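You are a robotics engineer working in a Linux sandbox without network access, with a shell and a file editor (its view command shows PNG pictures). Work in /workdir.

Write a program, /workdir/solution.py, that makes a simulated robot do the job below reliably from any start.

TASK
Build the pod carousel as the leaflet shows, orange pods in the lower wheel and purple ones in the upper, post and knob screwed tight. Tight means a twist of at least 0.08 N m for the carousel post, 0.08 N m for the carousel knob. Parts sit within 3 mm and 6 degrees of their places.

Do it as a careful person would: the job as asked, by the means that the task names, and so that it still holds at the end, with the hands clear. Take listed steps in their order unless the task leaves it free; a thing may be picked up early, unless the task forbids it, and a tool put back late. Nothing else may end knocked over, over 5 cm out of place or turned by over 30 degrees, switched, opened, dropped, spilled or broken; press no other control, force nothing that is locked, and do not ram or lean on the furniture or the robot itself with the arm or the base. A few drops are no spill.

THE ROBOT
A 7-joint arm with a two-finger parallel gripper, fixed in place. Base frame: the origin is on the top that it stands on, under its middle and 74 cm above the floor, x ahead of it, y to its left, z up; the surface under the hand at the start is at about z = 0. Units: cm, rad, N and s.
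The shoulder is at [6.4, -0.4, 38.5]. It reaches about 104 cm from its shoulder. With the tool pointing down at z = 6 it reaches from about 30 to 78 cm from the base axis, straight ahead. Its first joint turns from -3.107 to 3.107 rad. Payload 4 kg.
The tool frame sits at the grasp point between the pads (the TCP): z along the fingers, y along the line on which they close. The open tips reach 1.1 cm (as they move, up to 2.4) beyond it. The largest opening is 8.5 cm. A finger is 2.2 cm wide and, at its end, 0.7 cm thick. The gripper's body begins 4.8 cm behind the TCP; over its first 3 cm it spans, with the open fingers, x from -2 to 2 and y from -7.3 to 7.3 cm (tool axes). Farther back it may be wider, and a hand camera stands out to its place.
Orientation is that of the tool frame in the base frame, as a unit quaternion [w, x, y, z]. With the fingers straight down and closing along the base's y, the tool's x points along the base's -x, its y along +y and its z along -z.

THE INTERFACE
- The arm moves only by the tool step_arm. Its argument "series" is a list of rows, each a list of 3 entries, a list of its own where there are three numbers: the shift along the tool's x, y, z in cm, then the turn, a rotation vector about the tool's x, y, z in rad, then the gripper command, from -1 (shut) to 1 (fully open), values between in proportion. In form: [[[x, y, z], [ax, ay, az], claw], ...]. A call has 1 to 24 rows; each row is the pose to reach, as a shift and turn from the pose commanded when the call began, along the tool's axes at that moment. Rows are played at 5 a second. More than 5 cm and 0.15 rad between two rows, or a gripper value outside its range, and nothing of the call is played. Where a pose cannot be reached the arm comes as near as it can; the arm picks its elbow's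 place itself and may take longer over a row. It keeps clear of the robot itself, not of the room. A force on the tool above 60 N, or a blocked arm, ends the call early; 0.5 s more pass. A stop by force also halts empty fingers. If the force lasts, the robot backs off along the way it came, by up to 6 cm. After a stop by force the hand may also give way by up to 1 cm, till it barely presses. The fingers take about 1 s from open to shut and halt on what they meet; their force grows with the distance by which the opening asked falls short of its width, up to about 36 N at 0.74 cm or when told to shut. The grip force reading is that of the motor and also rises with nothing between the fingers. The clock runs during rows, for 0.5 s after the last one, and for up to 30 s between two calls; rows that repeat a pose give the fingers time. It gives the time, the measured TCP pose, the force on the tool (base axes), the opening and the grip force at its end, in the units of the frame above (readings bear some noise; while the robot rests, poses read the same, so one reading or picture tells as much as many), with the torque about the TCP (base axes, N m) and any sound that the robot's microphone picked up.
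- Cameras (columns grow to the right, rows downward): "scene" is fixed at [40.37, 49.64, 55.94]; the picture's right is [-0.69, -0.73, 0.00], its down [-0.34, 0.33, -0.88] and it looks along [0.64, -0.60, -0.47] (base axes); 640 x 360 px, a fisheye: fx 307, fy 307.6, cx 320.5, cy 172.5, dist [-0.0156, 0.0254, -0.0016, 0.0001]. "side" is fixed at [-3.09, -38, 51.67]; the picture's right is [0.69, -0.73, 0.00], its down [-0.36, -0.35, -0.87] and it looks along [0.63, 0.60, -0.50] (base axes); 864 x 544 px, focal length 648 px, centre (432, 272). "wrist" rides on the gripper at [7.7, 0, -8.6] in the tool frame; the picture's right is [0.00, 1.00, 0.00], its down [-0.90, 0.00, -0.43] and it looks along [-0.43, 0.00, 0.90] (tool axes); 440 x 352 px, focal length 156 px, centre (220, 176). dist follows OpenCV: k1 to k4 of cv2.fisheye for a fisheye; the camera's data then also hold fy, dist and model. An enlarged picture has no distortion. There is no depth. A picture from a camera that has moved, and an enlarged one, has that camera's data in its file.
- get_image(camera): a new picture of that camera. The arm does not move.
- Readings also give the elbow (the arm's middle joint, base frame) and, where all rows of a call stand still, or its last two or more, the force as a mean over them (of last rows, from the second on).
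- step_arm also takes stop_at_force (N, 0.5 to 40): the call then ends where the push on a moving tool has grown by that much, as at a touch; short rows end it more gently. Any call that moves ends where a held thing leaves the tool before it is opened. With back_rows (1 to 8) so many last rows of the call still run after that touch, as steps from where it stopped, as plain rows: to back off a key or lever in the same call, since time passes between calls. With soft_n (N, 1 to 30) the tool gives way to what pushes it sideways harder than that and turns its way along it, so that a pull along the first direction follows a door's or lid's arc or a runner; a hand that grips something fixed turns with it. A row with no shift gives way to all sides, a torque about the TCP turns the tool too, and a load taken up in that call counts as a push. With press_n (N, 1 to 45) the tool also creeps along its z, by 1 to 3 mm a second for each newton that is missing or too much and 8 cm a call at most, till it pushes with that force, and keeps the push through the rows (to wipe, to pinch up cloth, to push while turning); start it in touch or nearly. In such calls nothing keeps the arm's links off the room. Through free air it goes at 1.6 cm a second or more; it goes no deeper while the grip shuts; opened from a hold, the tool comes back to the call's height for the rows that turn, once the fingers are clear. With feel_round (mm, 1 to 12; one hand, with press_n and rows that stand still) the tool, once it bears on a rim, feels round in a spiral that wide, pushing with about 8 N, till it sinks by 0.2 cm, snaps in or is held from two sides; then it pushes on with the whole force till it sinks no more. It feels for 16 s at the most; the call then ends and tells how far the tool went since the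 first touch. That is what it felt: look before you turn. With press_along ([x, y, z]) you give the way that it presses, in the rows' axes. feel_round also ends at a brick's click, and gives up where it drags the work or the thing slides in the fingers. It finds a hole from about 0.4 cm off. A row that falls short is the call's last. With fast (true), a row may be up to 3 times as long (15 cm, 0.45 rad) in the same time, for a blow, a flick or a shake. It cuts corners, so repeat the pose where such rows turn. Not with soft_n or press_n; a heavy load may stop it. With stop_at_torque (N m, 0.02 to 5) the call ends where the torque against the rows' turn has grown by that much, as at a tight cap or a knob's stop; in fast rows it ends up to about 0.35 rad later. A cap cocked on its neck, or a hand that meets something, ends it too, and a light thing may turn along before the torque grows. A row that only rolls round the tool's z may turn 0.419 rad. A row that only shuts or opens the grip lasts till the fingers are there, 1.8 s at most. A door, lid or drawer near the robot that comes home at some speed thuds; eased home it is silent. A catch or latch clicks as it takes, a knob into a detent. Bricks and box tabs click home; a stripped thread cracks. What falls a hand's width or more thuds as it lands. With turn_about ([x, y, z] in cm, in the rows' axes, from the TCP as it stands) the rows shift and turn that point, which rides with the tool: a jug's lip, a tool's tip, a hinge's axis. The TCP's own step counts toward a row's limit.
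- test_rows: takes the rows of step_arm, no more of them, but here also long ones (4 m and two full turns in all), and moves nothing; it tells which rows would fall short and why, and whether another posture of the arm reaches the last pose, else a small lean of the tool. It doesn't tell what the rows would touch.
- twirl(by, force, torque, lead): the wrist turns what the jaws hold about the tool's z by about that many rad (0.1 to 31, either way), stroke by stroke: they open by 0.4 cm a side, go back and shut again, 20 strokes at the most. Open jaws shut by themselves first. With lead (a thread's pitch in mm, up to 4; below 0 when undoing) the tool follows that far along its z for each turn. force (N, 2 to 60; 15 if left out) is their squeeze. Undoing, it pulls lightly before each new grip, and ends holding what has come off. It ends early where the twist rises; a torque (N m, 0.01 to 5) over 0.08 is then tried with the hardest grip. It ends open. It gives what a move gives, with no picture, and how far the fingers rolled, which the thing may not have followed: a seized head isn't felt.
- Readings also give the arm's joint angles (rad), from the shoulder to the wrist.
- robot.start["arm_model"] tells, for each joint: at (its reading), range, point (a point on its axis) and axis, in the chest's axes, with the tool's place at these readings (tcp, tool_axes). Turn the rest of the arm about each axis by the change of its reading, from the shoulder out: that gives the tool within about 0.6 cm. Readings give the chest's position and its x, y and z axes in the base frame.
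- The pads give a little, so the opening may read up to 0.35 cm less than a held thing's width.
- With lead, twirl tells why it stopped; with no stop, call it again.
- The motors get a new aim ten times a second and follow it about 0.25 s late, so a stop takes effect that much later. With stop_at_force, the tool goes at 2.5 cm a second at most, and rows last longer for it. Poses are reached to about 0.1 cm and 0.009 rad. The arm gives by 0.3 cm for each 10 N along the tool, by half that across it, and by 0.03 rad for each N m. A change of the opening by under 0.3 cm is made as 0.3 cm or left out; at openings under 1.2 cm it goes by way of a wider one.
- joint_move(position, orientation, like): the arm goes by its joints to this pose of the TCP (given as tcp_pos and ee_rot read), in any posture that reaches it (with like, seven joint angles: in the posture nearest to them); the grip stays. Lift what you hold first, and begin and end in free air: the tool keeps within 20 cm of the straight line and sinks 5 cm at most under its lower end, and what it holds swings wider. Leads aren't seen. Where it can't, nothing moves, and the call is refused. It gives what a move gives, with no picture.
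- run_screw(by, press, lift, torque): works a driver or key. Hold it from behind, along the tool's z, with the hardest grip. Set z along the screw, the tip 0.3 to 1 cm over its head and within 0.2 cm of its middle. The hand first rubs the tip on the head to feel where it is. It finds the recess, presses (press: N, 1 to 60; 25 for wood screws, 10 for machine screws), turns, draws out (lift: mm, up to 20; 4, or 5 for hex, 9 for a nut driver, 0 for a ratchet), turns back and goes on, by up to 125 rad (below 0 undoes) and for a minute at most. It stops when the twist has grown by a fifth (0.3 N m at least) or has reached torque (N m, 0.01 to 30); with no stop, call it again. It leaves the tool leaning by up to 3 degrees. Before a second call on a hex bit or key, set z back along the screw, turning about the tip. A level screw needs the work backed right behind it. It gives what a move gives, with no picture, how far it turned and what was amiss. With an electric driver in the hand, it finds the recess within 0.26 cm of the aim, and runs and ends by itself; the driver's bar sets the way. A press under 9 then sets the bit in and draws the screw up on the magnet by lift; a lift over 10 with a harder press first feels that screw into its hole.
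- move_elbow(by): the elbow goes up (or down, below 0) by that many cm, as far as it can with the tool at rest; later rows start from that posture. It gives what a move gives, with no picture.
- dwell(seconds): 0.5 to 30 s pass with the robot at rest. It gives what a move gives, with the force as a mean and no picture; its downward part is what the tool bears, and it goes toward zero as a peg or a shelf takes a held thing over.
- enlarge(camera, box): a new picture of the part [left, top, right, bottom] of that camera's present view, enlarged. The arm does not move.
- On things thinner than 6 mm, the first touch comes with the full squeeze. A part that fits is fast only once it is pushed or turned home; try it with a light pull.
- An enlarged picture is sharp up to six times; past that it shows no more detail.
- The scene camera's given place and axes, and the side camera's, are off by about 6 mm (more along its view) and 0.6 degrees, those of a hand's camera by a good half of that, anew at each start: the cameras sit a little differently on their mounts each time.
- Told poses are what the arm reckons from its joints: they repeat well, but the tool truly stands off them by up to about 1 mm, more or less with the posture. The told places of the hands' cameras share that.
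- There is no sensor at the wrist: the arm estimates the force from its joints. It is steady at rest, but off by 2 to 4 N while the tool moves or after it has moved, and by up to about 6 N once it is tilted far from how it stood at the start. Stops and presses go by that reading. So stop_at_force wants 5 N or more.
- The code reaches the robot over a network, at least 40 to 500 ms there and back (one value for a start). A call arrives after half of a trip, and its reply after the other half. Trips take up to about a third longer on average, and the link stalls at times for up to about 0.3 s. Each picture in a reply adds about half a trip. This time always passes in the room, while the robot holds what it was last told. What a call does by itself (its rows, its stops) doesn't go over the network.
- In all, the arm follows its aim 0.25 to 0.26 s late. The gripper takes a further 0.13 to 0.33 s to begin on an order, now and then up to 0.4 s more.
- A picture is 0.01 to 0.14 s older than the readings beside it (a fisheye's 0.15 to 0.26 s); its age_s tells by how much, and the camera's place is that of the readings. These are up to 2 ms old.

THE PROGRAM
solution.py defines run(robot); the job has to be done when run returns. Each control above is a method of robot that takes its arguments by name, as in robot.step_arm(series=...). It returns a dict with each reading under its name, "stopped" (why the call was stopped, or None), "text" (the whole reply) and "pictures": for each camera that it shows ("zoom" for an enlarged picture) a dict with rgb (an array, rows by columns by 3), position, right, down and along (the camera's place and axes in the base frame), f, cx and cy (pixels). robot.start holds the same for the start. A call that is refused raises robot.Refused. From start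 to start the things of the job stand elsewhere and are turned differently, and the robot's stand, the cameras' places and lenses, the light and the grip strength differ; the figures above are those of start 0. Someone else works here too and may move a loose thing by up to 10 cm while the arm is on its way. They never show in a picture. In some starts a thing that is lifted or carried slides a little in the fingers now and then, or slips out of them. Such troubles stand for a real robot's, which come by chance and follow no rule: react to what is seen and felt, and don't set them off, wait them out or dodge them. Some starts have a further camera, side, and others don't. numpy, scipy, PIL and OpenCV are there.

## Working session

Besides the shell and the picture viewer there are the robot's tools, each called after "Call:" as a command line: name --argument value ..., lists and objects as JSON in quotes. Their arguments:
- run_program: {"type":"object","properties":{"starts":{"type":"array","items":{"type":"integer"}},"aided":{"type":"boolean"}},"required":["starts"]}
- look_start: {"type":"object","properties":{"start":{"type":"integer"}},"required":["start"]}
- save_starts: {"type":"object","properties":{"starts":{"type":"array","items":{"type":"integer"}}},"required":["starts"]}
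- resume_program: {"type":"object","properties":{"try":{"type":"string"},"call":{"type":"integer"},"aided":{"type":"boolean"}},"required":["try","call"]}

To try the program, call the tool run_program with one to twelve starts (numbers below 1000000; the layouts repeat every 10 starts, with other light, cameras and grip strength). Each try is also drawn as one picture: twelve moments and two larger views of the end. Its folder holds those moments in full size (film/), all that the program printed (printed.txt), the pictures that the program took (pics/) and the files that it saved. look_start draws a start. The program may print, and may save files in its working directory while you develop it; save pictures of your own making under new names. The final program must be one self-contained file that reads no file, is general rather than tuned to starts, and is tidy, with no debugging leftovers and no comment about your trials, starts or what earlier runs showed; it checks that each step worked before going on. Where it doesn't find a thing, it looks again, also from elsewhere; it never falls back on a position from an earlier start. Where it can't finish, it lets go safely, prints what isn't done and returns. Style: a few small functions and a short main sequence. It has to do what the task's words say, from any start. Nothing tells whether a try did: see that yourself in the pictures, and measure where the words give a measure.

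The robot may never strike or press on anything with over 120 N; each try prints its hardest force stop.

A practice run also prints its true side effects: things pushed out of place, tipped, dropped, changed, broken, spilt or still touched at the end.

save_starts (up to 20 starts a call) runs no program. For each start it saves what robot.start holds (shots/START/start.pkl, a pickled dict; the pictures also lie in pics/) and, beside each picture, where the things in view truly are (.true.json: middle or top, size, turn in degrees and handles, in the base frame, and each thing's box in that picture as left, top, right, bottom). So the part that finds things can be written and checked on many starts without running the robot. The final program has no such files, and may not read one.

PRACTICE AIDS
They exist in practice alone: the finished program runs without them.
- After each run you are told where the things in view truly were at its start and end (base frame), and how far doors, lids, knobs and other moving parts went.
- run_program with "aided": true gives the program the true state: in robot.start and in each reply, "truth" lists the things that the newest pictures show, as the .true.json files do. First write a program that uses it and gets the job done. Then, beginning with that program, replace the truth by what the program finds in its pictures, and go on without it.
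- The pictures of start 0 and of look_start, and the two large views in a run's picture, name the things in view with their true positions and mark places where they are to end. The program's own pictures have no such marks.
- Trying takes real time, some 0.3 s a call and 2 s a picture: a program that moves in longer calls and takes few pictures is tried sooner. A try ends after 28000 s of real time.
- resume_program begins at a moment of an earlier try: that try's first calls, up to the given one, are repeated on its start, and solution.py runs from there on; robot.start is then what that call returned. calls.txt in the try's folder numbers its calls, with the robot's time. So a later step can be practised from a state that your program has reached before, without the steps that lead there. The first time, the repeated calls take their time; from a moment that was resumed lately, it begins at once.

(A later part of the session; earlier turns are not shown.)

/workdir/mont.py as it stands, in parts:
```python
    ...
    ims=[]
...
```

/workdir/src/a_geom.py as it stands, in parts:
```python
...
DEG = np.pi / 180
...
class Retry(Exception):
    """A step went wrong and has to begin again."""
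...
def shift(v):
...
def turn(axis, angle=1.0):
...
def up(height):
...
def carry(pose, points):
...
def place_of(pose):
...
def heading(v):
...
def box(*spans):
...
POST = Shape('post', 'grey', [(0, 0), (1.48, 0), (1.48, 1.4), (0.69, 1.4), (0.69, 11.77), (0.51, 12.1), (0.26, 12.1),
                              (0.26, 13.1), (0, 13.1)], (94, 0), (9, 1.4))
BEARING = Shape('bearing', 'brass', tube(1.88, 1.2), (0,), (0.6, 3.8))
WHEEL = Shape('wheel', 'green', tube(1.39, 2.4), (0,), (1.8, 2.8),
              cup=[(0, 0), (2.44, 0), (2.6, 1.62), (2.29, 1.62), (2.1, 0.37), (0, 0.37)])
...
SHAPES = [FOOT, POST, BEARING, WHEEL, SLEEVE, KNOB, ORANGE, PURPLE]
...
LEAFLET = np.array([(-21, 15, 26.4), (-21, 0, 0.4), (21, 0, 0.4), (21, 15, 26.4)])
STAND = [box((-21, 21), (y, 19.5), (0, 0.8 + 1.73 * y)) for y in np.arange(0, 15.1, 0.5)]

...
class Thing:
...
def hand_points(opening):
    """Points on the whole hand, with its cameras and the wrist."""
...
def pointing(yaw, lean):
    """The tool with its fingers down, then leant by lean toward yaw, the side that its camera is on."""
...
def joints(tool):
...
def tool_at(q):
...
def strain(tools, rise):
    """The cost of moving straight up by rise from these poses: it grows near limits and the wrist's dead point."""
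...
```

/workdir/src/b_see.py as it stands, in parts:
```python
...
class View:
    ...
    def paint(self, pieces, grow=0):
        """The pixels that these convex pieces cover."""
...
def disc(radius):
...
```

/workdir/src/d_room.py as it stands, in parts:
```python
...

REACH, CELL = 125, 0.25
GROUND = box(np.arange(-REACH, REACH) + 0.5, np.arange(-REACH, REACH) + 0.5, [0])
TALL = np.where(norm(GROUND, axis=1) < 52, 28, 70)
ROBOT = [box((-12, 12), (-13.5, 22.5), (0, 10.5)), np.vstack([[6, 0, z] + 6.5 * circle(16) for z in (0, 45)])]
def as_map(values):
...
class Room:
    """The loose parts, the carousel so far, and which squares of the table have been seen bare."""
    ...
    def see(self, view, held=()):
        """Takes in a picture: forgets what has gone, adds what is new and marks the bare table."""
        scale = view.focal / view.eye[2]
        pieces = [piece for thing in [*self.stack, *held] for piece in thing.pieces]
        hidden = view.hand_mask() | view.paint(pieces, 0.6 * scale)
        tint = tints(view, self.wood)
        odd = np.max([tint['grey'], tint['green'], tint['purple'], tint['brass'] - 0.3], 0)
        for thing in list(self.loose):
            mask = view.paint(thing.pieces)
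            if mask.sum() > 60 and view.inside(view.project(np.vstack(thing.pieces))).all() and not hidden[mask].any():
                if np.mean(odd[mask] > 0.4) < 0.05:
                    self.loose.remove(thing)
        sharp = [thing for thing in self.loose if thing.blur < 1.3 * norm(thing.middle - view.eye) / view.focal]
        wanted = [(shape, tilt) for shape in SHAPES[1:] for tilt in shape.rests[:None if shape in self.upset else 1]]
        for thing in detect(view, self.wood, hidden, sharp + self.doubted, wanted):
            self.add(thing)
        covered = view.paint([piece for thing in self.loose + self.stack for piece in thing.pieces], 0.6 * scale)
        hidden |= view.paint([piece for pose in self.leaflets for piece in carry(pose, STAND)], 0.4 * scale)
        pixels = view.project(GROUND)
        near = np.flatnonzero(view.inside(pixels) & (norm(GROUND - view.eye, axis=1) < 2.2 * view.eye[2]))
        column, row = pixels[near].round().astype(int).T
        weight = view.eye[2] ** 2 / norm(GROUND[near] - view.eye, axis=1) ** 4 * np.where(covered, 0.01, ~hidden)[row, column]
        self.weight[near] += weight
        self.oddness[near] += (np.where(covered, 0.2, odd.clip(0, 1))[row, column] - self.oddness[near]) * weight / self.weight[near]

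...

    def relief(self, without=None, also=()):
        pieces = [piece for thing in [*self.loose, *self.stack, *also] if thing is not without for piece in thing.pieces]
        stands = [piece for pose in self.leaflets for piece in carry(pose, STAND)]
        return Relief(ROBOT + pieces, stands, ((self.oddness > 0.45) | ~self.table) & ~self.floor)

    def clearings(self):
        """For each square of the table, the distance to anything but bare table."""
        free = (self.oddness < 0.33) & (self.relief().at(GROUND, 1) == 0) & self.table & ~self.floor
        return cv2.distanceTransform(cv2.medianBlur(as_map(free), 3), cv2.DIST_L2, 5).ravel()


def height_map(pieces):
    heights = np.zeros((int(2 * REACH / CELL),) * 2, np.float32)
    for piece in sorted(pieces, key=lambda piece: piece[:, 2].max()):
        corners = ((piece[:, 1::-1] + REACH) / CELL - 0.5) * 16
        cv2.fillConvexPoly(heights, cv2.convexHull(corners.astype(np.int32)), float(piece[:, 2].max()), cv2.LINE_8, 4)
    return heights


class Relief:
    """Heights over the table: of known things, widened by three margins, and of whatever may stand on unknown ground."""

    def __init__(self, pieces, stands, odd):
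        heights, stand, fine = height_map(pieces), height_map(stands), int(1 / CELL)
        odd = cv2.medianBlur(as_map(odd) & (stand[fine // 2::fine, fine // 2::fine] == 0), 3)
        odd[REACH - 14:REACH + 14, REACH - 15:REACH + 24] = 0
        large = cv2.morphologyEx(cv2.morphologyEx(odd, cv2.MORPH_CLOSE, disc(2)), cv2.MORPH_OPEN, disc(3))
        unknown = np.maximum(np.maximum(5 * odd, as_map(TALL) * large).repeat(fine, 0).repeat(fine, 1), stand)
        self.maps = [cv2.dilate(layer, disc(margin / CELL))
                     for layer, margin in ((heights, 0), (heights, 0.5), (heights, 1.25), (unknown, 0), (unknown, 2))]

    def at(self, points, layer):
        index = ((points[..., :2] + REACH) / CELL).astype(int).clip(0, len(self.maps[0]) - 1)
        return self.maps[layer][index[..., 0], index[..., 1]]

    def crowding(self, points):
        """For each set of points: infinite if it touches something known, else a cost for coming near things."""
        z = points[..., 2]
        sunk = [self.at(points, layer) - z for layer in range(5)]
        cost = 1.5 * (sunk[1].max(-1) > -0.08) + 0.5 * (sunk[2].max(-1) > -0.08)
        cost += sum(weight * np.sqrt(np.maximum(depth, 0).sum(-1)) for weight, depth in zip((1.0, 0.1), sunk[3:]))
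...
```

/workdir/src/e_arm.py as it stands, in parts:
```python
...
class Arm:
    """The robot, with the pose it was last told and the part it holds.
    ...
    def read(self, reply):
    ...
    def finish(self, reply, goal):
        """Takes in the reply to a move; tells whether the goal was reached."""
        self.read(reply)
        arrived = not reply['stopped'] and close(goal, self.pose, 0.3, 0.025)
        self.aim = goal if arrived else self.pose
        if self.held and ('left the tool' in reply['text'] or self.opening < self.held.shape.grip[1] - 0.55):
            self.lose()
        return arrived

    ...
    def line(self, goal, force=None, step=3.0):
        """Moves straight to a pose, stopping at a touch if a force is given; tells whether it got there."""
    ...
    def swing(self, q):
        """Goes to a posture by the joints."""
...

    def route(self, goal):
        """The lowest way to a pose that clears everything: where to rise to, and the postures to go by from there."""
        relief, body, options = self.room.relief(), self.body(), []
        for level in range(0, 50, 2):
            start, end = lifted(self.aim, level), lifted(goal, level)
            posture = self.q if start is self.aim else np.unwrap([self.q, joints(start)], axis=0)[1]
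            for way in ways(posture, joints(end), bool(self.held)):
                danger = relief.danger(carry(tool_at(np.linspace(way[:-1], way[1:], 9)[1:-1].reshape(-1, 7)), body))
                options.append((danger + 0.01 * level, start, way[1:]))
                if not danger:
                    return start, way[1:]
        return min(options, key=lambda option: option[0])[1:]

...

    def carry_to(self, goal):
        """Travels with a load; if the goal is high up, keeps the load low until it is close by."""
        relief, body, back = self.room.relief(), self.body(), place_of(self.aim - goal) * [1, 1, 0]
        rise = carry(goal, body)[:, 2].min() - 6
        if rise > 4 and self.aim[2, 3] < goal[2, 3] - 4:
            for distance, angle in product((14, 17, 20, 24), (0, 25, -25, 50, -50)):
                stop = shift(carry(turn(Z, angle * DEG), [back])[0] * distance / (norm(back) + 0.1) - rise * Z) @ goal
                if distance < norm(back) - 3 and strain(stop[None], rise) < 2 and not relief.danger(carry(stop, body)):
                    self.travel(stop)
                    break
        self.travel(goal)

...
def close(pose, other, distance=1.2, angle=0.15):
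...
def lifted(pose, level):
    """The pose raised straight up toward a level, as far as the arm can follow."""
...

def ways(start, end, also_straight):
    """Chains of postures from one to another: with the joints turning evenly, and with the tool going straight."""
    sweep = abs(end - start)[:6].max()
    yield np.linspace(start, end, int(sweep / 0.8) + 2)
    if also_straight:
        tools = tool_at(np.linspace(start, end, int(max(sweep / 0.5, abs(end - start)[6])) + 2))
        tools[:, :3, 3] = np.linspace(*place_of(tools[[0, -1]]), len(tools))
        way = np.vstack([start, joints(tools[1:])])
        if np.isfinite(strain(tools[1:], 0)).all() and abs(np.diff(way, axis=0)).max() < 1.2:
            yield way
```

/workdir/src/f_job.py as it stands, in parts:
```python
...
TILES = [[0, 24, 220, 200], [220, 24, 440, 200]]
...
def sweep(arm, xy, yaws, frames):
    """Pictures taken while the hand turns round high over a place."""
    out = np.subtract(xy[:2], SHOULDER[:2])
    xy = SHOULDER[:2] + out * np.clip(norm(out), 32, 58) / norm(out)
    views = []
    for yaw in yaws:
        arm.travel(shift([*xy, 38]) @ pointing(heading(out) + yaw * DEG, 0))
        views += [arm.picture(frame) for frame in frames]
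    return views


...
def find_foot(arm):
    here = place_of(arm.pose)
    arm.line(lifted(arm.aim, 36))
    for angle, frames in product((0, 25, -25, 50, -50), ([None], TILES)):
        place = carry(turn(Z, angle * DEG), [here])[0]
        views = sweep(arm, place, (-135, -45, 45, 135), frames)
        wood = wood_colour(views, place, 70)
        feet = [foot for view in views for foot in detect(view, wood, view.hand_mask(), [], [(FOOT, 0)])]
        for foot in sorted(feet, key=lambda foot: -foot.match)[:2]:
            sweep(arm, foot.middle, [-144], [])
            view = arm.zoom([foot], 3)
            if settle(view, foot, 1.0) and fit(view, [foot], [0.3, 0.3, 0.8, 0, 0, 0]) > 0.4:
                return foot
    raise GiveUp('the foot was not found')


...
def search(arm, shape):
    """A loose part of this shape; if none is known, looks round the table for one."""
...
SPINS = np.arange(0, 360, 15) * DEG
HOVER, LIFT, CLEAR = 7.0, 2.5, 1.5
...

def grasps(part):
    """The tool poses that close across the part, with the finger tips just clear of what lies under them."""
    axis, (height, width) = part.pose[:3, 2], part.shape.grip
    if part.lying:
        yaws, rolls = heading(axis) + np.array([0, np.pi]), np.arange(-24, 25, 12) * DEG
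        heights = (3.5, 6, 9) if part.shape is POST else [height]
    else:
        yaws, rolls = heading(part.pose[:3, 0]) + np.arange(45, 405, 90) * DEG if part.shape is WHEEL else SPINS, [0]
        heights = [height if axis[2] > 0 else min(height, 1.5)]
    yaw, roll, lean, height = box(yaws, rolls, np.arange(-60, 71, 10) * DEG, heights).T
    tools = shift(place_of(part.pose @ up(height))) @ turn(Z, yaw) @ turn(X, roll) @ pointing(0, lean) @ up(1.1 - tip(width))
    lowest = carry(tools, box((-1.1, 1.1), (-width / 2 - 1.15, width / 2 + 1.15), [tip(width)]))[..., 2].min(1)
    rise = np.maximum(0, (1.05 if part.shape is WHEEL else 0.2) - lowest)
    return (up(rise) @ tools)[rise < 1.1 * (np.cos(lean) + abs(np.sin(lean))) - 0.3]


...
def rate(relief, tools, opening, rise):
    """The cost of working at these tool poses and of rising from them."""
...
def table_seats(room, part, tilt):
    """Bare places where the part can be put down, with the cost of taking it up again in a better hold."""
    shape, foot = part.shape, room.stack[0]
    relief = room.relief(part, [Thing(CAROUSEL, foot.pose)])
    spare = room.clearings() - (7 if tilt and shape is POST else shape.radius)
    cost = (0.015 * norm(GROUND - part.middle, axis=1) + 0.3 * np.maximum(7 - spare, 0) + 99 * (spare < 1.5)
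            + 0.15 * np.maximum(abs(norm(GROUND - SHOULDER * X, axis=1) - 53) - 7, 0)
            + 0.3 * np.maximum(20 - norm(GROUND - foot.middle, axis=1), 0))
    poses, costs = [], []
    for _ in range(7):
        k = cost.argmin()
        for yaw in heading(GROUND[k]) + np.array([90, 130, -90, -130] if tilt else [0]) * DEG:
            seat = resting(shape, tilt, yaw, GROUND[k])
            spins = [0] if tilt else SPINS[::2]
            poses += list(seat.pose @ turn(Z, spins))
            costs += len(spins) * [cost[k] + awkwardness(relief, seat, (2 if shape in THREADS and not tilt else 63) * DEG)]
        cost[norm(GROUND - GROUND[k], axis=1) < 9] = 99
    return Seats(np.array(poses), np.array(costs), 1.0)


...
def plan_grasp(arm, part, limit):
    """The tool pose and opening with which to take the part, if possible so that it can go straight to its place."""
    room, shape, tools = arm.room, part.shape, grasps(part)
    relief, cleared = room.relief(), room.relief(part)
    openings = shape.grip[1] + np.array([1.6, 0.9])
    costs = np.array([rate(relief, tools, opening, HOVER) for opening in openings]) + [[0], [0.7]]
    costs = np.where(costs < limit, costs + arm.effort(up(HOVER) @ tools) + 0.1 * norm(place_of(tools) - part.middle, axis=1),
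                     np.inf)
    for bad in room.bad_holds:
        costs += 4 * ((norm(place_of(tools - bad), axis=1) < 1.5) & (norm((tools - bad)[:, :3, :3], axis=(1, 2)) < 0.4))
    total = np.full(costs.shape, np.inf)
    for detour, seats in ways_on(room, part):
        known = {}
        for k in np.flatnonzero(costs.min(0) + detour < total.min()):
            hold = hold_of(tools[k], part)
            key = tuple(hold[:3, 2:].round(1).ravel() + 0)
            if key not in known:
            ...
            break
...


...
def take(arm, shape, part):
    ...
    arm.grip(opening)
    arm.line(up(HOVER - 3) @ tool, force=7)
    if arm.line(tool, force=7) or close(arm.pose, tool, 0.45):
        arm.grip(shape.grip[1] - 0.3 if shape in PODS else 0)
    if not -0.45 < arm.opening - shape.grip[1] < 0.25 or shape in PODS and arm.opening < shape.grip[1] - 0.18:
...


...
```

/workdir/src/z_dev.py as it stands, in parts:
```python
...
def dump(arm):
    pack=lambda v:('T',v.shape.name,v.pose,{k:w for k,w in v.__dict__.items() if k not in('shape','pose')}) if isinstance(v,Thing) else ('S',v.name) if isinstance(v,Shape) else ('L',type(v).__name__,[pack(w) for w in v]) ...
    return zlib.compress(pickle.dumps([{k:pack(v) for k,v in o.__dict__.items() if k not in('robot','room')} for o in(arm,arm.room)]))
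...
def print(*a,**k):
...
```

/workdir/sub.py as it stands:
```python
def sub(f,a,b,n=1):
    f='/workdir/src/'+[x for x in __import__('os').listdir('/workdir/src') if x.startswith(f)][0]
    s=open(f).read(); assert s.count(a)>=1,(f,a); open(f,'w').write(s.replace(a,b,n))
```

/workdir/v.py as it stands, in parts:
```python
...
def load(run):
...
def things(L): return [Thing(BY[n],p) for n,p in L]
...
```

View /workdir/runs/011_start36/film.png

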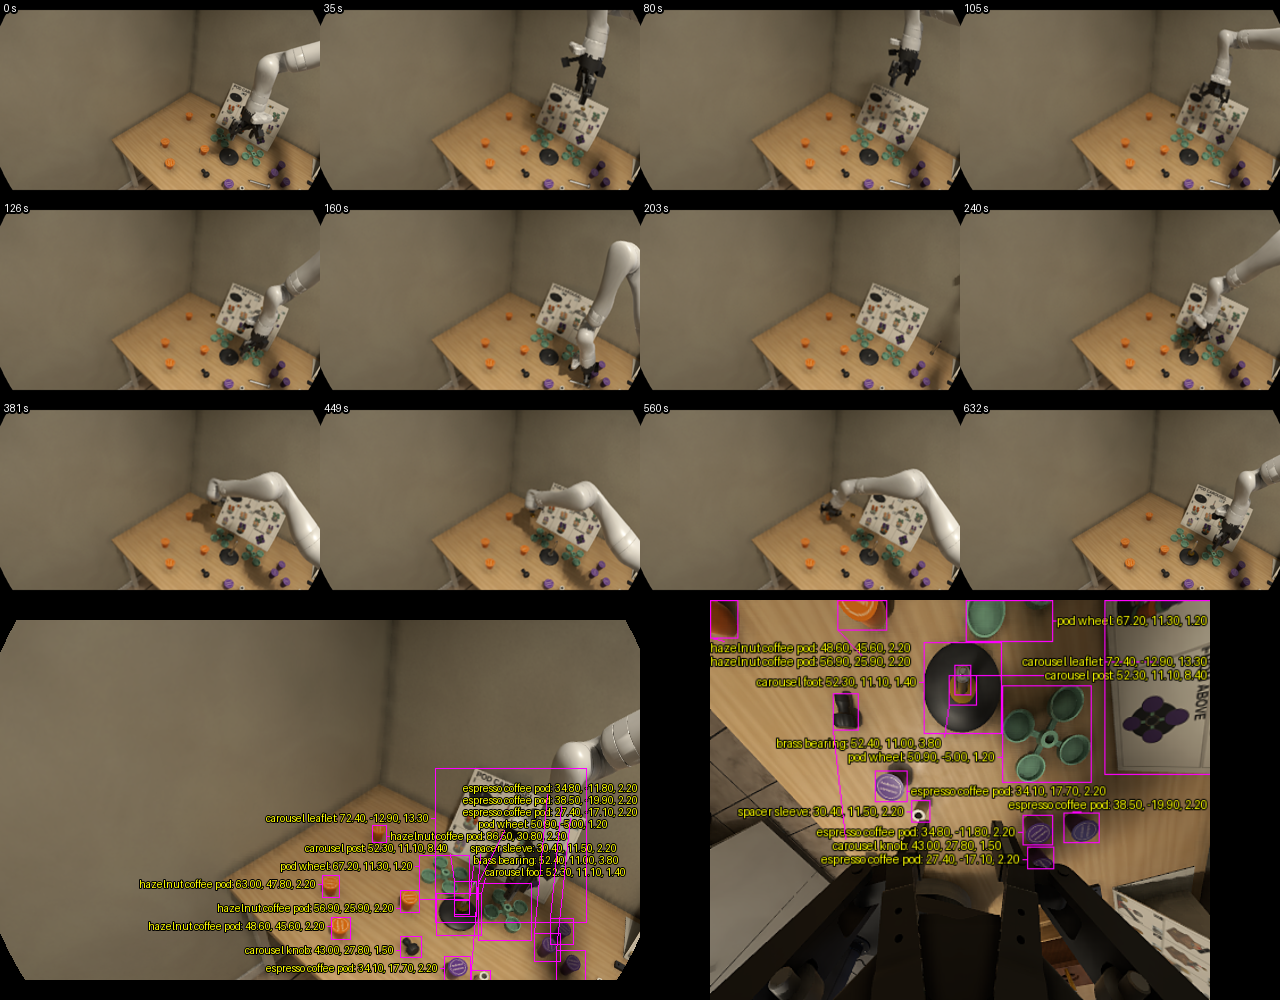

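```bash
cd /workdir; awk 'NR>=136 && NR<=260' runs/011_start36/trace.txt | grep -a -v "search\|in_the_way\|= bring\| plan_grasp <\| confirm <.*>$\|bring$\|check_hold$" | cut -c1-190 | sed 's/  */ /g'; echo ....; awk 'NR>260' runs/011_start36/trace.txt | grep -a "= plan\|stopped\|TRUTH\|PRINT\|shows\|= lower\|= check" | cut -c1-150 | sed 's/  */ /g' | uniq -f3
```

```text
95 214 . step_ p [ 46.45 -37.54 10.33] F [-0.1 -0.5 0.9] o 1.36 g 38.4 
96 215 . step_ p [ 46.5 -37.49 12.77] F [-0.2 0.2 -1. ] o 1.36 g 38.8 
96 215 mount
97 217 . step_ p [ 46.46 -37.51 18.05] F [-0.8 0.6 0.7] o 0.0 g 29.0 stopped in row 2: the held thing left the tool; the commanded pose is now the measured one ## stopped in row 2: th
97 217 !! bring Dropped the post left the fingers
97 217 !! mount Dropped the post left the fingers
97 217 PRINT Trying again: the post left the fingers
97 217 ======== advance 1 post cpu 22
97 217 take post None
98 218 . joint p [ 43.45 -38.61 23.1 ] F [ 0.3 -0.4 1.4] o 0.0 g 31.2 
100 218 = plan_grasp ([ 46.54 -37.61 10.35] yaw45 lean0, 3.00) 
101 222 . joint p [ 46.56 -37.59 17.3 ] F [-1.1 0.9 0.7] o 0.0 g 31.3 
102 223 . step_ p [ 46.51 -37.58 17.32] F [-1.2 1.1 0.3] o 3.0 g 0.0 
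104 223 = confirm <post [ 46.56 -37.58 6.55] m0.48> pic32 m0.48 err[0.06 0.02 0.05] tilt 0/0
104 223 = plan_grasp ([ 46.56 -37.58 10.35] yaw59 lean0, 3.00) 
105 226 . joint p [ 46.52 -37.58 17.33] F [-0.8 0.1 0.2] o 3.0 g 0.0 
107 226 = confirm <post [ 46.53 -37.57 6.55] m0.49> pic34 m0.49 err[0.03 0.03 0.05] tilt 0/0
107 226 = plan_grasp ([ 46.53 -37.57 10.35] yaw59 lean0, 3.00) 
108 230 . step_ stop_at_force=7 p [ 46.55 -37.58 14.34] F [-0.1 0.5 0.7] o 3.0 g 0.0 
109 232 . step_ stop_at_force=7 p [ 46.55 -37.57 10.3 ] F [-1.3 0.2 1.1] o 3.0 g 0.1 
110 234 . step_ p [ 46.55 -37.57 10.29] F [-1.1 0. 1.1] o 1.41 g 39.0 
111 235 . step_ p [ 46.54 -37.57 12.89] F [-0.6 -1.4 -1. ] o 1.41 g 38.2 
111 235 mount
112 236 . step_ p [ 46.48 -37.58 15.95] F [-0.9 -0.4 -1.4] o 1.41 g 39.5 
113 238 . joint p [ 49.43 -13.2 15.99] F [0.8 0.2 0.4] o 1.41 g 38.5 
114 240 . joint p [52.35 11.16 16.02] F [ 0.6 0.9 -0.8] o 1.41 g 38.9 
115 241 . step_ p [52.33 11.17 14.61] F [ 0.2 -0.5 -0.8] o 1.41 g 39.1 
116 241 = check_hold None pic35 m0.52 hold [-0. 0. 3.74] axis [-0. -0. -1.] err[0.02 0.07 0.07] tilt 0/0
116 241 carousel_in_place
117 241 = carousel_in_place True pic36 m0.71 [52.34 11.14] err[ 0.04 -0.06 0. ] tilt 0/0
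117 241 insert [52.34 11.14 1.85] yaw-15 lean180 [0. 0. 0.]
118 243 . step_ p [52.37 11.16 13.5 ] F [ 0. -0.2 -0.7] o 1.41 g 38.7 
118 243 lower [52.34 11.14 1.85] yaw-15 lean180 0.10 7
119 245 . step_ stop_at_force=7 p [52.34 11.16 12.83] F [ 0.4 -0.3 -0.7] o 1.41 g 38.5 
120 246 . step_ stop_at_force=6 p [52.34 11.2 12.62] F [-0.1 -0.1 0.6] o 1.41 g 38.8 stopped in row 5: the force on the tool changed by as much as was asked; the commanded pose now lie
120 246 = lower 0.48 
120 246 = insert True 
120 246 screw
121 311 . twirl by=31 force=20 torque=0.15 lead=1.25 p [52.4 11.15 12.26] F [-0.8 -0.6 0.5] o 2.16 g 0.1 rolled 17.802 torque: [0.22, -0.1, 0.27] strokes: 6
122 362 . twirl by=31 force=20 torque=0.15 lead=1.25 p [52.29 11.08 12.08] F [0.7 0. 1.4] o 2.21 g 0.2 the twist at the wrist rose to the torque asked for rolled 6.964 torque: [-0.05, 0.
123 363 . step_ p [52.29 11.08 12.08] F [0.6 0.1 1.5] o 3.0 g 0.1 
124 364 . step_ p [52.28 11.09 19.13] F [0.7 0.5 0.3] o 3.0 g 0.0 
124 364 inspect
124 364 locate_carousel ()
125 366 . joint p [47.82 12.76 24.3 ] F [ 0.7 -0.1 0.3] o 3.0 g 0.1 
126 366 = locate_carousel pic37 m0.65 [52.37 11.05] err[ 0.07 -0.05 0. ] tilt 0/0
126 366 shows post 0.63 err[ 0.07 -0.05 0. ] tilt 0/0
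126 366 ======== advance 2 bearing cpu 27
126 366 take bearing None
126 366 = plan_grasp (None, None) 
126 366 examine <bearing [89.38 11.98 0.6 ] m0.61> ()
127 369 . joint p [66.07 13.85 17.8 ] F [-0.4 -0.2 0.6] o 3.0 g 0.0 
128 370 . joint p [80.51 15.26 9.63] F [-0.3 0.4 -0.4] o 3.0 g 0.0 
130 370 = confirm <bearing [89.45 12.03 0.6 ] m0.67> pic39 m0.67 err[0.05 0.03 0. ] tilt 0/0
130 370 = examine <bearing [89.45 12.03 0.6 ] m0.67> 
130 370 = plan_grasp (None, None) 
130 370 examine <bearing [89.45 12.03 0.6 ] m0.67> ([83.61 14.08 20.68])
131 374 . joint p [77.65 21.97 6.76] F [0. 1.9 0.1] o 3.0 g 0.1 
133 374 = confirm <bearing [89.42 12.07 0.6 ] m0.57> pic41 m0.57 err[ 0.02 0.07 -0. ] tilt 0/0
133 374 = examine <bearing [89.42 12.07 0.6 ] m0.57> 
133 374 = plan_grasp ([88.63 12.53 2.51] yaw-30 lean50, 5.40) 
134 376 . step_ p [77.58 21.89 11.92] F [ 0.3 2.9 -1.5] o 3.0 g 0.1 
135 378 . joint p [88.63 12.5 11.97] F [ 1. 2.7 -1.1] o 3.0 g 0.0 
136 379 . step_ p [88.76 12.57 9.81] F [0.2 2.8 1.4] o 3.0 g 0.1 
136 379 !! take Retry the arm fell short
136 379 PRINT Trying again: the arm fell short
136 379 ======== advance 2 bearing cpu 28
136 379 take bearing None
136 379 = plan_grasp (None, None) 
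136 379 examine <bearing [89.42 12.07 0.6 ] m0.57> ()
137 381 . step_ p [88.69 12.49 15.67] F [ 0.2 1.7 -0.1] o 3.0 g 0.0 
138 384 . joint p [80.58 15.31 16.06] F [ 0.1 0.2 -0.6] o 3.0 g 0.1 
139 386 . step_ p [80.49 15.32 9.65] F [0.7 1.2 0.4] o 3.0 g 0.0 
141 386 = confirm <bearing [89.46 12.01 0.6 ] m0.67> pic43 m0.67 err[ 0.06 0.01 -0. ] tilt 0/0
141 386 = examine <bearing [89.46 12.01 0.6 ] m0.67> 
141 386 = plan_grasp (None, None) 
141 386 examine <bearing [89.46 12.01 0.6 ] m0.67> ([83.65 14.17 20.68])
142 389 . joint p [77.63 21.9 6.75] F [0. 2.1 0.3] o 3.0 g 0.0 
144 389 = confirm <bearing [89.42 12.06 0.6 ] m0.56> pic45 m0.56 err[0.02 0.06 0. ] tilt 0/0
144 389 = examine <bearing [89.42 12.06 0.6 ] m0.56> 
144 389 = plan_grasp ([88.63 12.51 2.51] yaw-30 lean50, 5.40) 
145 391 . step_ p [77.69 21.89 12.02] F [ 0. 1.1 -0.1] o 3.0 g 0.1 
146 394 . joint p [88.6 12.53 12. ] F [-1.5 3.3 -0.4] o 3.0 g 0.0 
147 394 . step_ p [88.74 12.55 9.72] F [-0.1 2.1 0.7] o 3.0 g 0.0 
148 396 . step_ p [88.6 12.48 9.53] F [-0.2 2.4 -0.4] o 5.4 g 0.1 
150 396 = confirm <bearing [89.45 12.04 0.6 ] m0.77> pic47 m0.77 err[ 0.05 0.04 -0. ] tilt 0/0
150 396 = plan_grasp ([88.66 12.5 2.51] yaw-30 lean50, 5.40) 
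151 399 . step_ stop_at_force=7 p [88.65 12.51 6.49] F [-0.9 1.8 0.3] o 5.4 g 0.1 
152 400 . step_ stop_at_force=7 p [88.72 12.58 5.82] F [-0.7 1.5 -0.1] o 5.4 g 0.1 stopped in row 1: the force on the tool changed by as much as was asked; the commanded pose now lies on
153 401 . step_ p [88.6 12.43 9.48] F [-0.5 2.9 -0.4] o 5.4 g 0.1 
153 401 !! take Retry the fingers missed the bearing
153 401 PRINT Trying again: the fingers missed the bearing
153 401 ======== advance 2 bearing cpu 30
....
153 401 = plan_grasp (None, None) 
161 411 = plan_grasp ([88.63 12.51 2.51] yaw150 lean-50, 5.40) 
166 423 = plan_grasp ([88.63 12.5 2.51] yaw150 lean-50, 5.40) 
168 428 . step_ stop_at_force=7 p [88.6 12.6 4.73] F [-0.9 2.2 -0.2] o 5.4 g 0.1 stopped in row 2: the force on the tool changed by as much as w
169 429 PRINT Trying again: the fingers missed the bearing
169 429 = plan_grasp (None, None) 
177 443 = plan_grasp ([88.67 12.49 2.51] yaw-30 lean50, 5.40) 
182 449 = plan_grasp ([88.63 12.49 2.51] yaw-30 lean50, 5.40) 
184 454 . step_ stop_at_force=7 p [88.62 12.52 4.58] F [-0.8 2.4 -0.2] o 5.4 g 0.0 stopped in row 2: the force on the tool changed by as much as w
185 455 PRINT Trying again: the fingers missed the bearing
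185 455 = plan_grasp (None, None) 
193 464 = plan_grasp ([88.62 12.51 2.51] yaw150 lean-50, 5.40) 
200 482 . step_ stop_at_force=7 p [88.5 12.73 3.44] F [-1.8 4.9 -1.3] o 5.4 g 0.3 stopped in row 2: the force on the tool changed by as much as w
201 483 PRINT Trying again: the fingers missed the bearing
201 483 = plan_grasp (None, None) 
209 498 = plan_grasp ([88.85 12.23 2.73] yaw-15 lean30, 5.40) 
214 504 = plan_grasp ([88.85 12.17 2.73] yaw-15 lean30, 5.40) 
216 508 . step_ stop_at_force=7 p [88.82 12.5 5.66] F [-0.4 1.4 0.5] o 5.4 g 0.1 stopped in row 1: the force on the tool changed by as much as w
217 509 PRINT Trying again: the fingers missed the bearing
217 509 = plan_grasp (None, None) 
225 517 = plan_grasp ([88.83 12.21 2.73] yaw165 lean-30, 5.40) 
230 532 = plan_grasp ([88.85 12.18 2.73] yaw165 lean-30, 5.40) 
232 537 . step_ stop_at_force=7 p [88.84 12.15 3.37] F [-0.3 1.4 0. ] o 5.4 g 0.0 stopped in row 2: the force on the tool changed by as much as w
233 538 PRINT Trying again: the fingers missed the bearing
233 538 = plan_grasp (None, None) 
241 555 = plan_grasp ([88.44 12.35 2.3 ] yaw-15 lean60, 5.40) 
248 568 = plan_grasp ([88.45 12.29 2.3 ] yaw-15 lean60, 5.40) 
264 604 = check_hold None pic84 m0.40 hold [-1.09 -0.08 1.41] axis [ 0.69 -0. -0.72] err[ 0.03 0.04 -0.02] tilt 16/13
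269 609 = check_hold None pic86 m0.76 hold [-1.09 -0.08 1.41] axis [ 0.69 -0. -0.72] err[-0.02 0.09 -0.11] tilt 0/3
274 622 = lower -0.08 
280 632 shows bearing 0.71 err[-0.07 0.04 0.05] tilt 0/0
280 632 PRINT calls 280 pics 88 time 632.1 cpu 42
```

```bash
cd /workdir; export OMP_NUM_THREADS=1; cat > tmp/t24.py <<'E'
exec(open('/workdir/v.py').read().split("if __name__")[0])
R=load('011'); last=None
for k,r in R.items():
    t=[(t['centre'],t['yaw']) for t in r['truth'] if 'leaf' in t['name']]
    if t and t!=last: print(k,r['n'],t); last=t
L=shift([73.6,-9.6,0])@turn(Z,-136*DEG)
def clear(P):
    p=carry(inv(L),P); d=p[:,1]+9.68
    a,s=abs(p[:,0])-21,(p[:,2]-.4)*0.5-d*0.866
    c=np.where((a>0)&(s>0),np.hypot(a,s),np.maximum(a,s)); return c.min(),c.argmin()
H=hand_points(5.4)
for z in (9.5,6.5,5.8,4.7,3.4,2.5):
    d,k=clear(carry(shift([88.65,12.5,z])@pointing(-30*DEG,50*DEG),H)); print(z,round(d,2),H[k], joints(shift([88.65,12.5,z])@pointing(-30*DEG,50*DEG))[3].round(2))
E
python tmp/t24.py; sed -n 1,20p runs/011_start36/trace.txt | cut -c1-150; python v.py 011 3 440 46n 47 39
```

```text
5 21 [([73.6, -9.6, 13.3], -136.0)]
48 157 [([73.7, -9.7, 13.3], -136.0)]
54 173 [([73.8, -10.0, 13.3], -137.0)]
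60 189 [([73.9, -10.1, 13.3], -137.0)]
66 205 [([73.9, -10.3, 13.3], -137.0)]
72 221 [([73.4, -11.1, 13.3], -137.0)]
78 237 [([72.9, -11.9, 13.3], -136.0)]
84 264 [([72.4, -12.9, 13.3], -135.0)]
9.5 0.57 [ 1.4    5.9   -1.367] 0.83
6.5 -0.72 [ 0.     5.9   -1.367] 0.8
5.8 -0.85 [-1.4    5.9   -1.367] 0.79
4.7 -1.03 [-1.4    5.9   -1.367] 0.78
3.4 -1.27 [ 1.9    6.935 -2.967] 0.76
2.5 -1.72 [ 1.9    6.935 -2.967] 0.74
0 0  survey
0 0   find_foot
1 1    . step_  p [44.41 16.51 36.01] F [-0.5 -0.2  0. ] o 8.53 g 0.1 
2 3    . step_  p [44.36 16.53 48.06] F [-1.  -0.4 -0.2] o 8.53 g 0.0 
3 18    . joint  p [44.39 16.5  48.01] F [-0.7  0.3  1. ] o 8.53 g 0.1 
4 20    . step_  p [44.45 16.52 37.96] F [-0.1  0.6  1. ] o 8.53 g 0.0 
6 21    . step_  p [44.42 16.54 48.01] F [-0.2 -0.1  0.8] o 8.53 g 0.0 
7 26    . joint  p [44.45 16.57 47.96] F [-0.5 -0.1  0.8] o 8.53 g 0.1 
8 28    . step_  p [44.43 16.49 37.99] F [0.3 0.5 0.5] o 8.53 g 0.1 
10 30    . step_  p [44.41 16.52 48.  ] F [-0.8 -0.3 -1.1] o 8.53 g 0.1 
11 35    . joint  p [44.42 16.52 47.99] F [-0.8  0.5  0.5] o 8.53 g 0.1 
12 36    . step_  p [44.42 16.55 37.98] F [ 0.1 -0.4  0.7] o 8.53 g 0.0 
14 38    . step_  p [44.38 16.53 48.08] F [-0.4 -0.1  0.7] o 8.53 g 0.1 
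15 44    . joint  p [44.38 16.56 47.95] F [ 0.7 -0.3 -0.7] o 8.53 g 0.1 
16 45    . step_  p [44.4  16.58 37.97] F [-0.6 -0.7  0.9] o 8.53 g 0.1 
18 48    . step_  p [44.42 16.54 48.07] F [-0.3  0.1  0.5] o 8.53 g 0.0 
19 62    . joint  p [52.36 10.89 47.98] F [-0.6 -1.3  2.3] o 8.53 g 0.1 
20 64    . step_  p [52.37 10.87 37.95] F [0.2 0.7 0. ] o 8.53 g 0.1 
21 64   = find_foot <foot [52.34 11.45  0.83] m0.49> 
22 65   . step_  p [52.34 11.43 38.02] F [-0.9 -0.1 -0.3] o 8.53 g 0.0 
```

View /workdir/tmp/a.png

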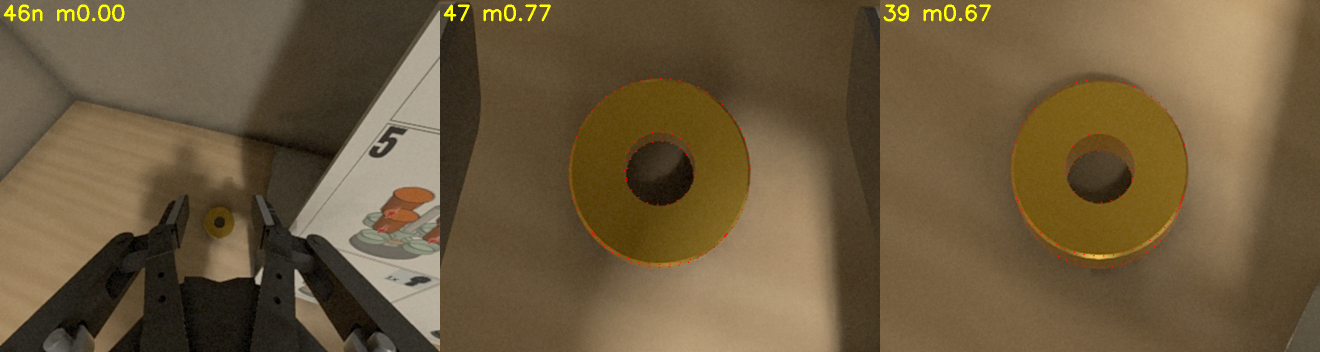

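```bash
cd /workdir; python - <<'E'
from sub import sub
s=open('src/d_room.py').read()
a=s.index('    def relief(self'); 
s=s[:a]+'''    def relief(self, without=None, also=()):
        pieces = [piece for thing in [*self.loose, *self.stack, *also] if thing is not without for piece in thing.pieces]
        return Relief(ROBOT + pieces, self.leaflets, ((self.oddness > 0.45) | ~self.table) & ~self.floor)

    def clearings(self):
        """For each square of the table, the distance to anything but bare table."""
        return distances((self.oddness < 0.33) & (self.relief().at(GROUND, 1) == 0) & self.table & ~self.floor)


def distances(free):
    return cv2.distanceTransform(cv2.medianBlur(as_map(free), 3), cv2.DIST_L2, 5).ravel()


class Relief:
    """Heights over the table, in layers: known things with three margins, and unknown ground with two."""

    def __init__(self, pieces, leaflets, odd):
        self.leaflets = leaflets
        heights = np.zeros((2 * REACH * FINE,) * 2, np.float32)
        for piece in sorted(pieces, key=lambda piece: piece[:, 2].max()):
            corners = ((piece[:, 1::-1] + REACH) * FINE - 0.5) * 16
            cv2.fillConvexPoly(heights, cv2.convexHull(corners.astype(np.int32)), float(piece[:, 2].max()), cv2.LINE_8, 4)
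        odd = cv2.medianBlur(as_map(odd & (self.to_leaflet(GROUND) > 2.2)), 3)
        odd[REACH - 14:REACH + 14, REACH - 15:REACH + 24] = 0
        large = cv2.morphologyEx(cv2.morphologyEx(odd, cv2.MORPH_CLOSE, disc(2)), cv2.MORPH_OPEN, disc(3))
        unknown = np.maximum(5 * odd, as_map(TALL) * large)
        self.maps = [cv2.dilate(heights, disc(margin * FINE)) for margin in (0, 0.5, 1.25)]
        self.maps += [cv2.dilate(unknown, disc(margin)).repeat(FINE, 0).repeat(FINE, 1) for margin in (0, 3)]

    def at(self, points, layer):
        index = ((points[..., :2] + REACH) * FINE).astype(int).clip(0, len(self.maps[0]) - 1)
        return self.maps[layer][index[..., 0], index[..., 1]]

    def to_leaflet(self, points):
        """How far points are from the leaflet and its stand."""
        for pose in self.leaflets:
            x, y, z = np.moveaxis(carry(inv(pose), points), -1, 0)
            return np.max([abs(x) - 21, 0.5 * (z - 0.4) - 0.866 * y, z - 26.5, y - 19.5], 0)
        return np.full(points.shape[:-1], 99.0)

    def crowding(self, points):
        """For each set of points: infinite if it touches something known, else a cost for coming near things."""
        sunk = [self.at(points, layer) - points[..., 2] for layer in range(5)]
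        cost = 1.5 * (sunk[1].max(-1) > -0.08) + 0.5 * (sunk[2].max(-1) > -0.08)
        cost += sum(weight * np.sqrt(np.maximum(depth, 0).sum(-1)) for weight, depth in zip((1.0, 0.07), sunk[3:]))
        cost += np.interp(self.to_leaflet(points).min(-1), [-2, 0, 1.5], [50, 3, 0], left=np.inf)
        return np.where(sunk[0].max(-1) > -0.08, np.inf, cost)

    def danger(self, points):
        """How many points in transit come into the space to be left round things; those that may touch count far more."""
        z, leaflet = points[..., 2], self.to_leaflet(points)
        near = (np.maximum(self.at(points, 2), self.at(points, 4)) + 1.2 > z) | (leaflet < 1.5)
        return near.sum() + 30 * ((np.maximum(self.at(points, 0), self.at(points, 3)) > z) | (leaflet < 0)).sum()
'''
open('src/d_room.py','w').write(s)
sub('d',"REACH, CELL = 125, 0.25","REACH, FINE = 125, 4")
sub('d',"view.paint([piece for pose in self.leaflets for piece in carry(pose, STAND)], 0.4 * scale)","view.paint([carry(pose, np.vstack([LEAFLET, STAND])) for pose in self.leaflets], 0.4 * scale)")
sub('a',"STAND = [box((-21, 21), (y, 19.5), (0, 0.8 + 1.73 * y)) for y in np.arange(0, 15.1, 0.5)]","STAND = box((-21, 21), (0, 19.5), [0])")

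s=open('src/e_arm.py').read()
a=s.index('    def route(self'); b=s.index('    def carry_to(')
s=s[:a]+'''    def routes(self, goal):
        """Ways to a pose, the low and direct ones first: each is where to rise to and the postures to go by from there."""
        ends = []
        for level in range(0, 50, 2):
            start, end = lifted(self.aim, level), joints(lifted(goal, level))
            posture = self.q if start is self.aim else np.unwrap([self.q, joints(start)], axis=0)[1]
            if not ends or abs(np.subtract(ends[-1][1:], [posture, end])).max() > 0.01:
                ends.append((start, posture, end))
                yield start, chain(posture, end)
                if self.held and (way := straight_chain(posture, end)) is not None:
                    yield start, way
        x, y, z, yaw, lean = np.random.default_rng(0).uniform([-25, -25, 20, -4, -0.6], [25, 25, 42, 4, 0.9], (250, 5)).T
        tools = shift(self.room.stack[0].middle + np.transpose([x, y, z])) @ pointing(yaw, lean)
        vias = joints(tools[strain(tools, 0) < 2])
        for via in sorted(vias, key=lambda via: norm(via - ends[0][1]) + norm(via - ends[0][2])):
            for start, posture, end in ends[len(ends) // 3::len(ends) // 2 + 1]:
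                yield start, np.vstack([chain(posture, via), chain(via, end)[1:]])

    def route(self, goal):
        """The first way to a pose that clears everything, else the one that comes least near to things."""
        relief, body, options = self.room.relief(), self.body(), []
        for start, way in self.routes(goal):
            danger = relief.danger(carry(tool_at(np.linspace(way[:-1], way[1:], 9)[1:].reshape(-1, 7)[:-1]), body))
            options.append((danger, start, way[1:]))
            if not danger:
                break
        return min(options, key=lambda option: option[0])[1:]

    def travel(self, goal):
        if not close(self.aim, goal):
            start, postures = self.route(goal)
            if start is not self.aim:
                self.line(start)
            for q in postures:
                self.swing(q)
        if not close(self.aim, goal, 0.01, 0.001) and not self.line(goal):
            raise Retry('the arm fell short')

'''+s[b:]
a=s.index('def ways(')
s=s[:a]+'''def chain(start, end):
    """Postures from one to another, with the joints turning evenly."""
    return np.linspace(start, end, int(abs(end - start)[:6].max() / 0.8) + 2)


def straight_chain(start, end):
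    """Postures from one to another that keep the tool on a straight line, if there are such."""
    tools = tool_at(np.linspace(start, end, int((abs(end - start) * [2, 2, 2, 2, 2, 2, 1]).max()) + 2))
    tools[:, :3, 3] = np.linspace(*place_of(tools[[0, -1]]), len(tools))
    way = np.vstack([start, joints(tools[1:])])
    if np.isfinite(strain(tools[1:], 0)).all() and abs(np.diff(way, axis=0)).max() < 1.2:
        return way
'''
open('src/e_arm.py','w').write(s)
sub('e','''        arrived = not reply['stopped'] and close(goal, self.pose, 0.3, 0.025)
''','''        arrived = not reply['stopped'] and close(goal, self.pose, 0.7, 0.05)
''')
sub('f','''    for yaw in yaws:
        arm.travel(shift([*xy, 38]) @ pointing(heading(out) + yaw * DEG, 0))
''','''    for yaw in sorted(yaws, reverse=bool(arm.q[6] > 0)):
        for q in chain(arm.q, joints(shift([*xy, 38]) @ pointing(heading(out) + yaw * DEG, 0)))[1:]:
            arm.swing(q)
''')
sub('f','''    here = place_of(arm.pose)
    arm.line(lifted(arm.aim, 36))
    for angle, frames in product((0, 25, -25, 50, -50), ([None], TILES)):
        place = carry(turn(Z, angle * DEG), [here])[0]
''','''    here = place_of(arm.pose)
    arm.line(lifted(arm.aim, 36))
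    for angle, frames in product((0, 30, -30, 60, -60), ([None], TILES)):
        place = carry(turn(Z, angle * DEG), [here * 42 / norm(here[:2]) if angle else here])[0]
''')
sub('f',"sweep(arm, foot.middle, [-144], [])","sweep(arm, foot.middle, [np.copysign(144, arm.q[6])], [])")
sub('f','''def grasps(part):
''','''def grasps(part, fine=False):
''')
sub('f','''        yaws, rolls = heading(part.pose[:3, 0]) + np.arange(45, 405, 90) * DEG if part.shape is WHEEL else SPINS, [0]
''','''        step = 90 if part.shape is WHEEL else 5 if fine else 15
        yaws, rolls = heading(part.pose[:3, 0]) + np.arange(45, 405, step) * DEG, [0]
''')
sub('f',"np.arange(-60, 71, 10) * DEG, heights).T","np.arange(-60, 71, 5 if fine else 10) * DEG, heights).T")
sub('f',"room, shape, tools = arm.room, part.shape, grasps(part)","room, shape, tools = arm.room, part.shape, grasps(part, limit > 10)")
sub('f','''            + 0.3 * np.maximum(20 - norm(GROUND - foot.middle, axis=1), 0))
''','''            + 0.3 * np.maximum(20 - norm(GROUND - foot.middle, axis=1), 0)
            + 0.3 * np.maximum(25 - distances(relief.at(GROUND, 3) < 20), 0))
''')
sub('f','''    arm.line(up(HOVER - 3) @ tool, force=7)
    if arm.line(tool, force=7) or close(arm.pose, tool, 0.45):
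''','''    force = 7 if arm.room.relief().to_leaflet(carry(tool, arm.body())).min() > 0 else 15
    arm.line(up(HOVER - 3) @ tool, force)
    if arm.line(tool, force) or close(arm.pose, tool, 0.45):
''')
E
cat > tmp/t25.py <<'E'
exec(open('dv.py').read())
import zlib
BY={s.name:s for s in SHAPES}
def restore(f):
    un=lambda v:Thing(BY[v[1]],v[2],**v[3]) if v[0]=='T' else BY[v[1]] if v[0]=='S' else {'list':list,'set':set}[v[1]](map(un,v[2])) if v[0]=='L' else v[1]
    arm=Arm.__new__(Arm); arm.room=Room.__new__(Room)
    for o,d in zip((arm,arm.room),pickle.loads(zlib.decompress(open(glob.glob(f)[0],'rb').read()))): o.__dict__.update({k:un(v) for k,v in d.items()})
    return arm
def desc(T): return '%s yaw%d lean%d'%(T[:3,3].round(1),np.degrees(heading(np.cross(Z,T[:3,1]))),np.degrees(np.arctan2(T[2,0],-T[2,2])).round())
if __name__=='__main__':
    arm=restore('runs/011*/state_2_*'); p=search(arm,BEARING)
    for lim in (6,12,24,48):
        t0=time.time(); t,o=plan_grasp(arm,p,lim); r=arm.room.relief()
        print(lim,round(time.time()-t0,1),o and (desc(t),o,r.to_leaflet(carry(t,hand_points(round(o,1)))).min(),rate(r,t[None],o,7)))
    arm=restore('runs/011*/state_1_*'); p=search(arm,POST); s=table_seats(arm.room,p,0); print([(P[:2,3].round().tolist(),float(c.round(1))) for P,c in zip(s.poses[::12],s.costs[::12])])
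    arm.opening=2.2
    arm.aim=arm.pose=shift([45.89,-36.01,11.15])@pointing(heading(np.array([.6,-1.45])),64*DEG); arm.q=joints(arm.aim); print(arm.q)
    for yaw in(-105,29):
        t0=time.time(); st,w=arm.route(shift([46.5,-37.5,17.35])@pointing(yaw*DEG,0)); w0=np.vstack([joints(st),w])
        print(round(time.time()-t0,1),st[:3,3],[desc(tool_at(q)) for q in w],arm.room.relief().danger(carry(tool_at(np.linspace(w0[:-1],w0[1:],9).reshape(-1,7)),arm.body())))
E
export OMP_NUM_THREADS=1; python tmp/t25.py
```

```text
Traceback (most recent call last):
  File "/workdir/tmp/t25.py", line 11, in <module>
    arm=restore('runs/011*/state_2_*'); p=search(arm,BEARING)
                                          ~~~~~~^^^^^^^^^^^^^
  File "<string>", line 929, in search
  File "<string>", line 588, in relief
TypeError: ufunc 'invert' not supported for the input types, and the inputs could not be safely coerced to any supported types according to the casting rule ''safe''
```

```bash
cd /workdir; sed -i 's/isinstance(v,np.ndarray) and v.size>999 else v/isinstance(v,np.ndarray) and v.size>999 and v.dtype==float else v/' src/z_dev.py; sed -i 's/^    return arm$/    arm.room.table=arm.room.table>0; arm.room.floor=arm.room.floor>0; return arm/' tmp/t25.py; export OMP_NUM_THREADS=1; python tmp/t25.py
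```

```text
6 0.4 None
12 0.4 None
24 0.1 ('[88.6 12.6  2.3] yaw-37 lean60', np.float64(4.7), np.float64(-0.6508417648078648), array([21.301]))
48 0.1 ('[88.6 12.6  2.3] yaw-37 lean60', np.float64(4.7), np.float64(-0.6508417648078648), array([21.301]))
[([36.0, 36.0], 0.6), ([50.0, 34.0], 0.8), ([40.0, 44.0], 1.3), ([60.0, 36.0], 1.4), ([28.0, 30.0], 2.7), ([68.0, 28.0], 1.9), ([44.0, -16.0], 2.6)]
[-0.339  1.162  0.     2.224 -0.771 -1.287 -0.189]
0.1 [ 45.89 -36.01  44.  ] ['[ 63.2 -16.5  38.4] yaw-47 lean45', '[60.7  3.6 30.8] yaw-57 lean5', '[46.1  9.8 26.2] yaw-66 lean-15', '[ 54.2 -12.7  34.3] yaw-82 lean-9', '[ 46.5 -37.5  44. ] yaw-104 lean0'] 8
0.1 [ 45.89 -36.01  22.  ] ['[ 54.2 -19.8  19.2] yaw-31 lean37', '[47.  -7.1 23.9] yaw10 lean15', '[ 46.5 -37.5  22. ] yaw29 lean0'] 4
```

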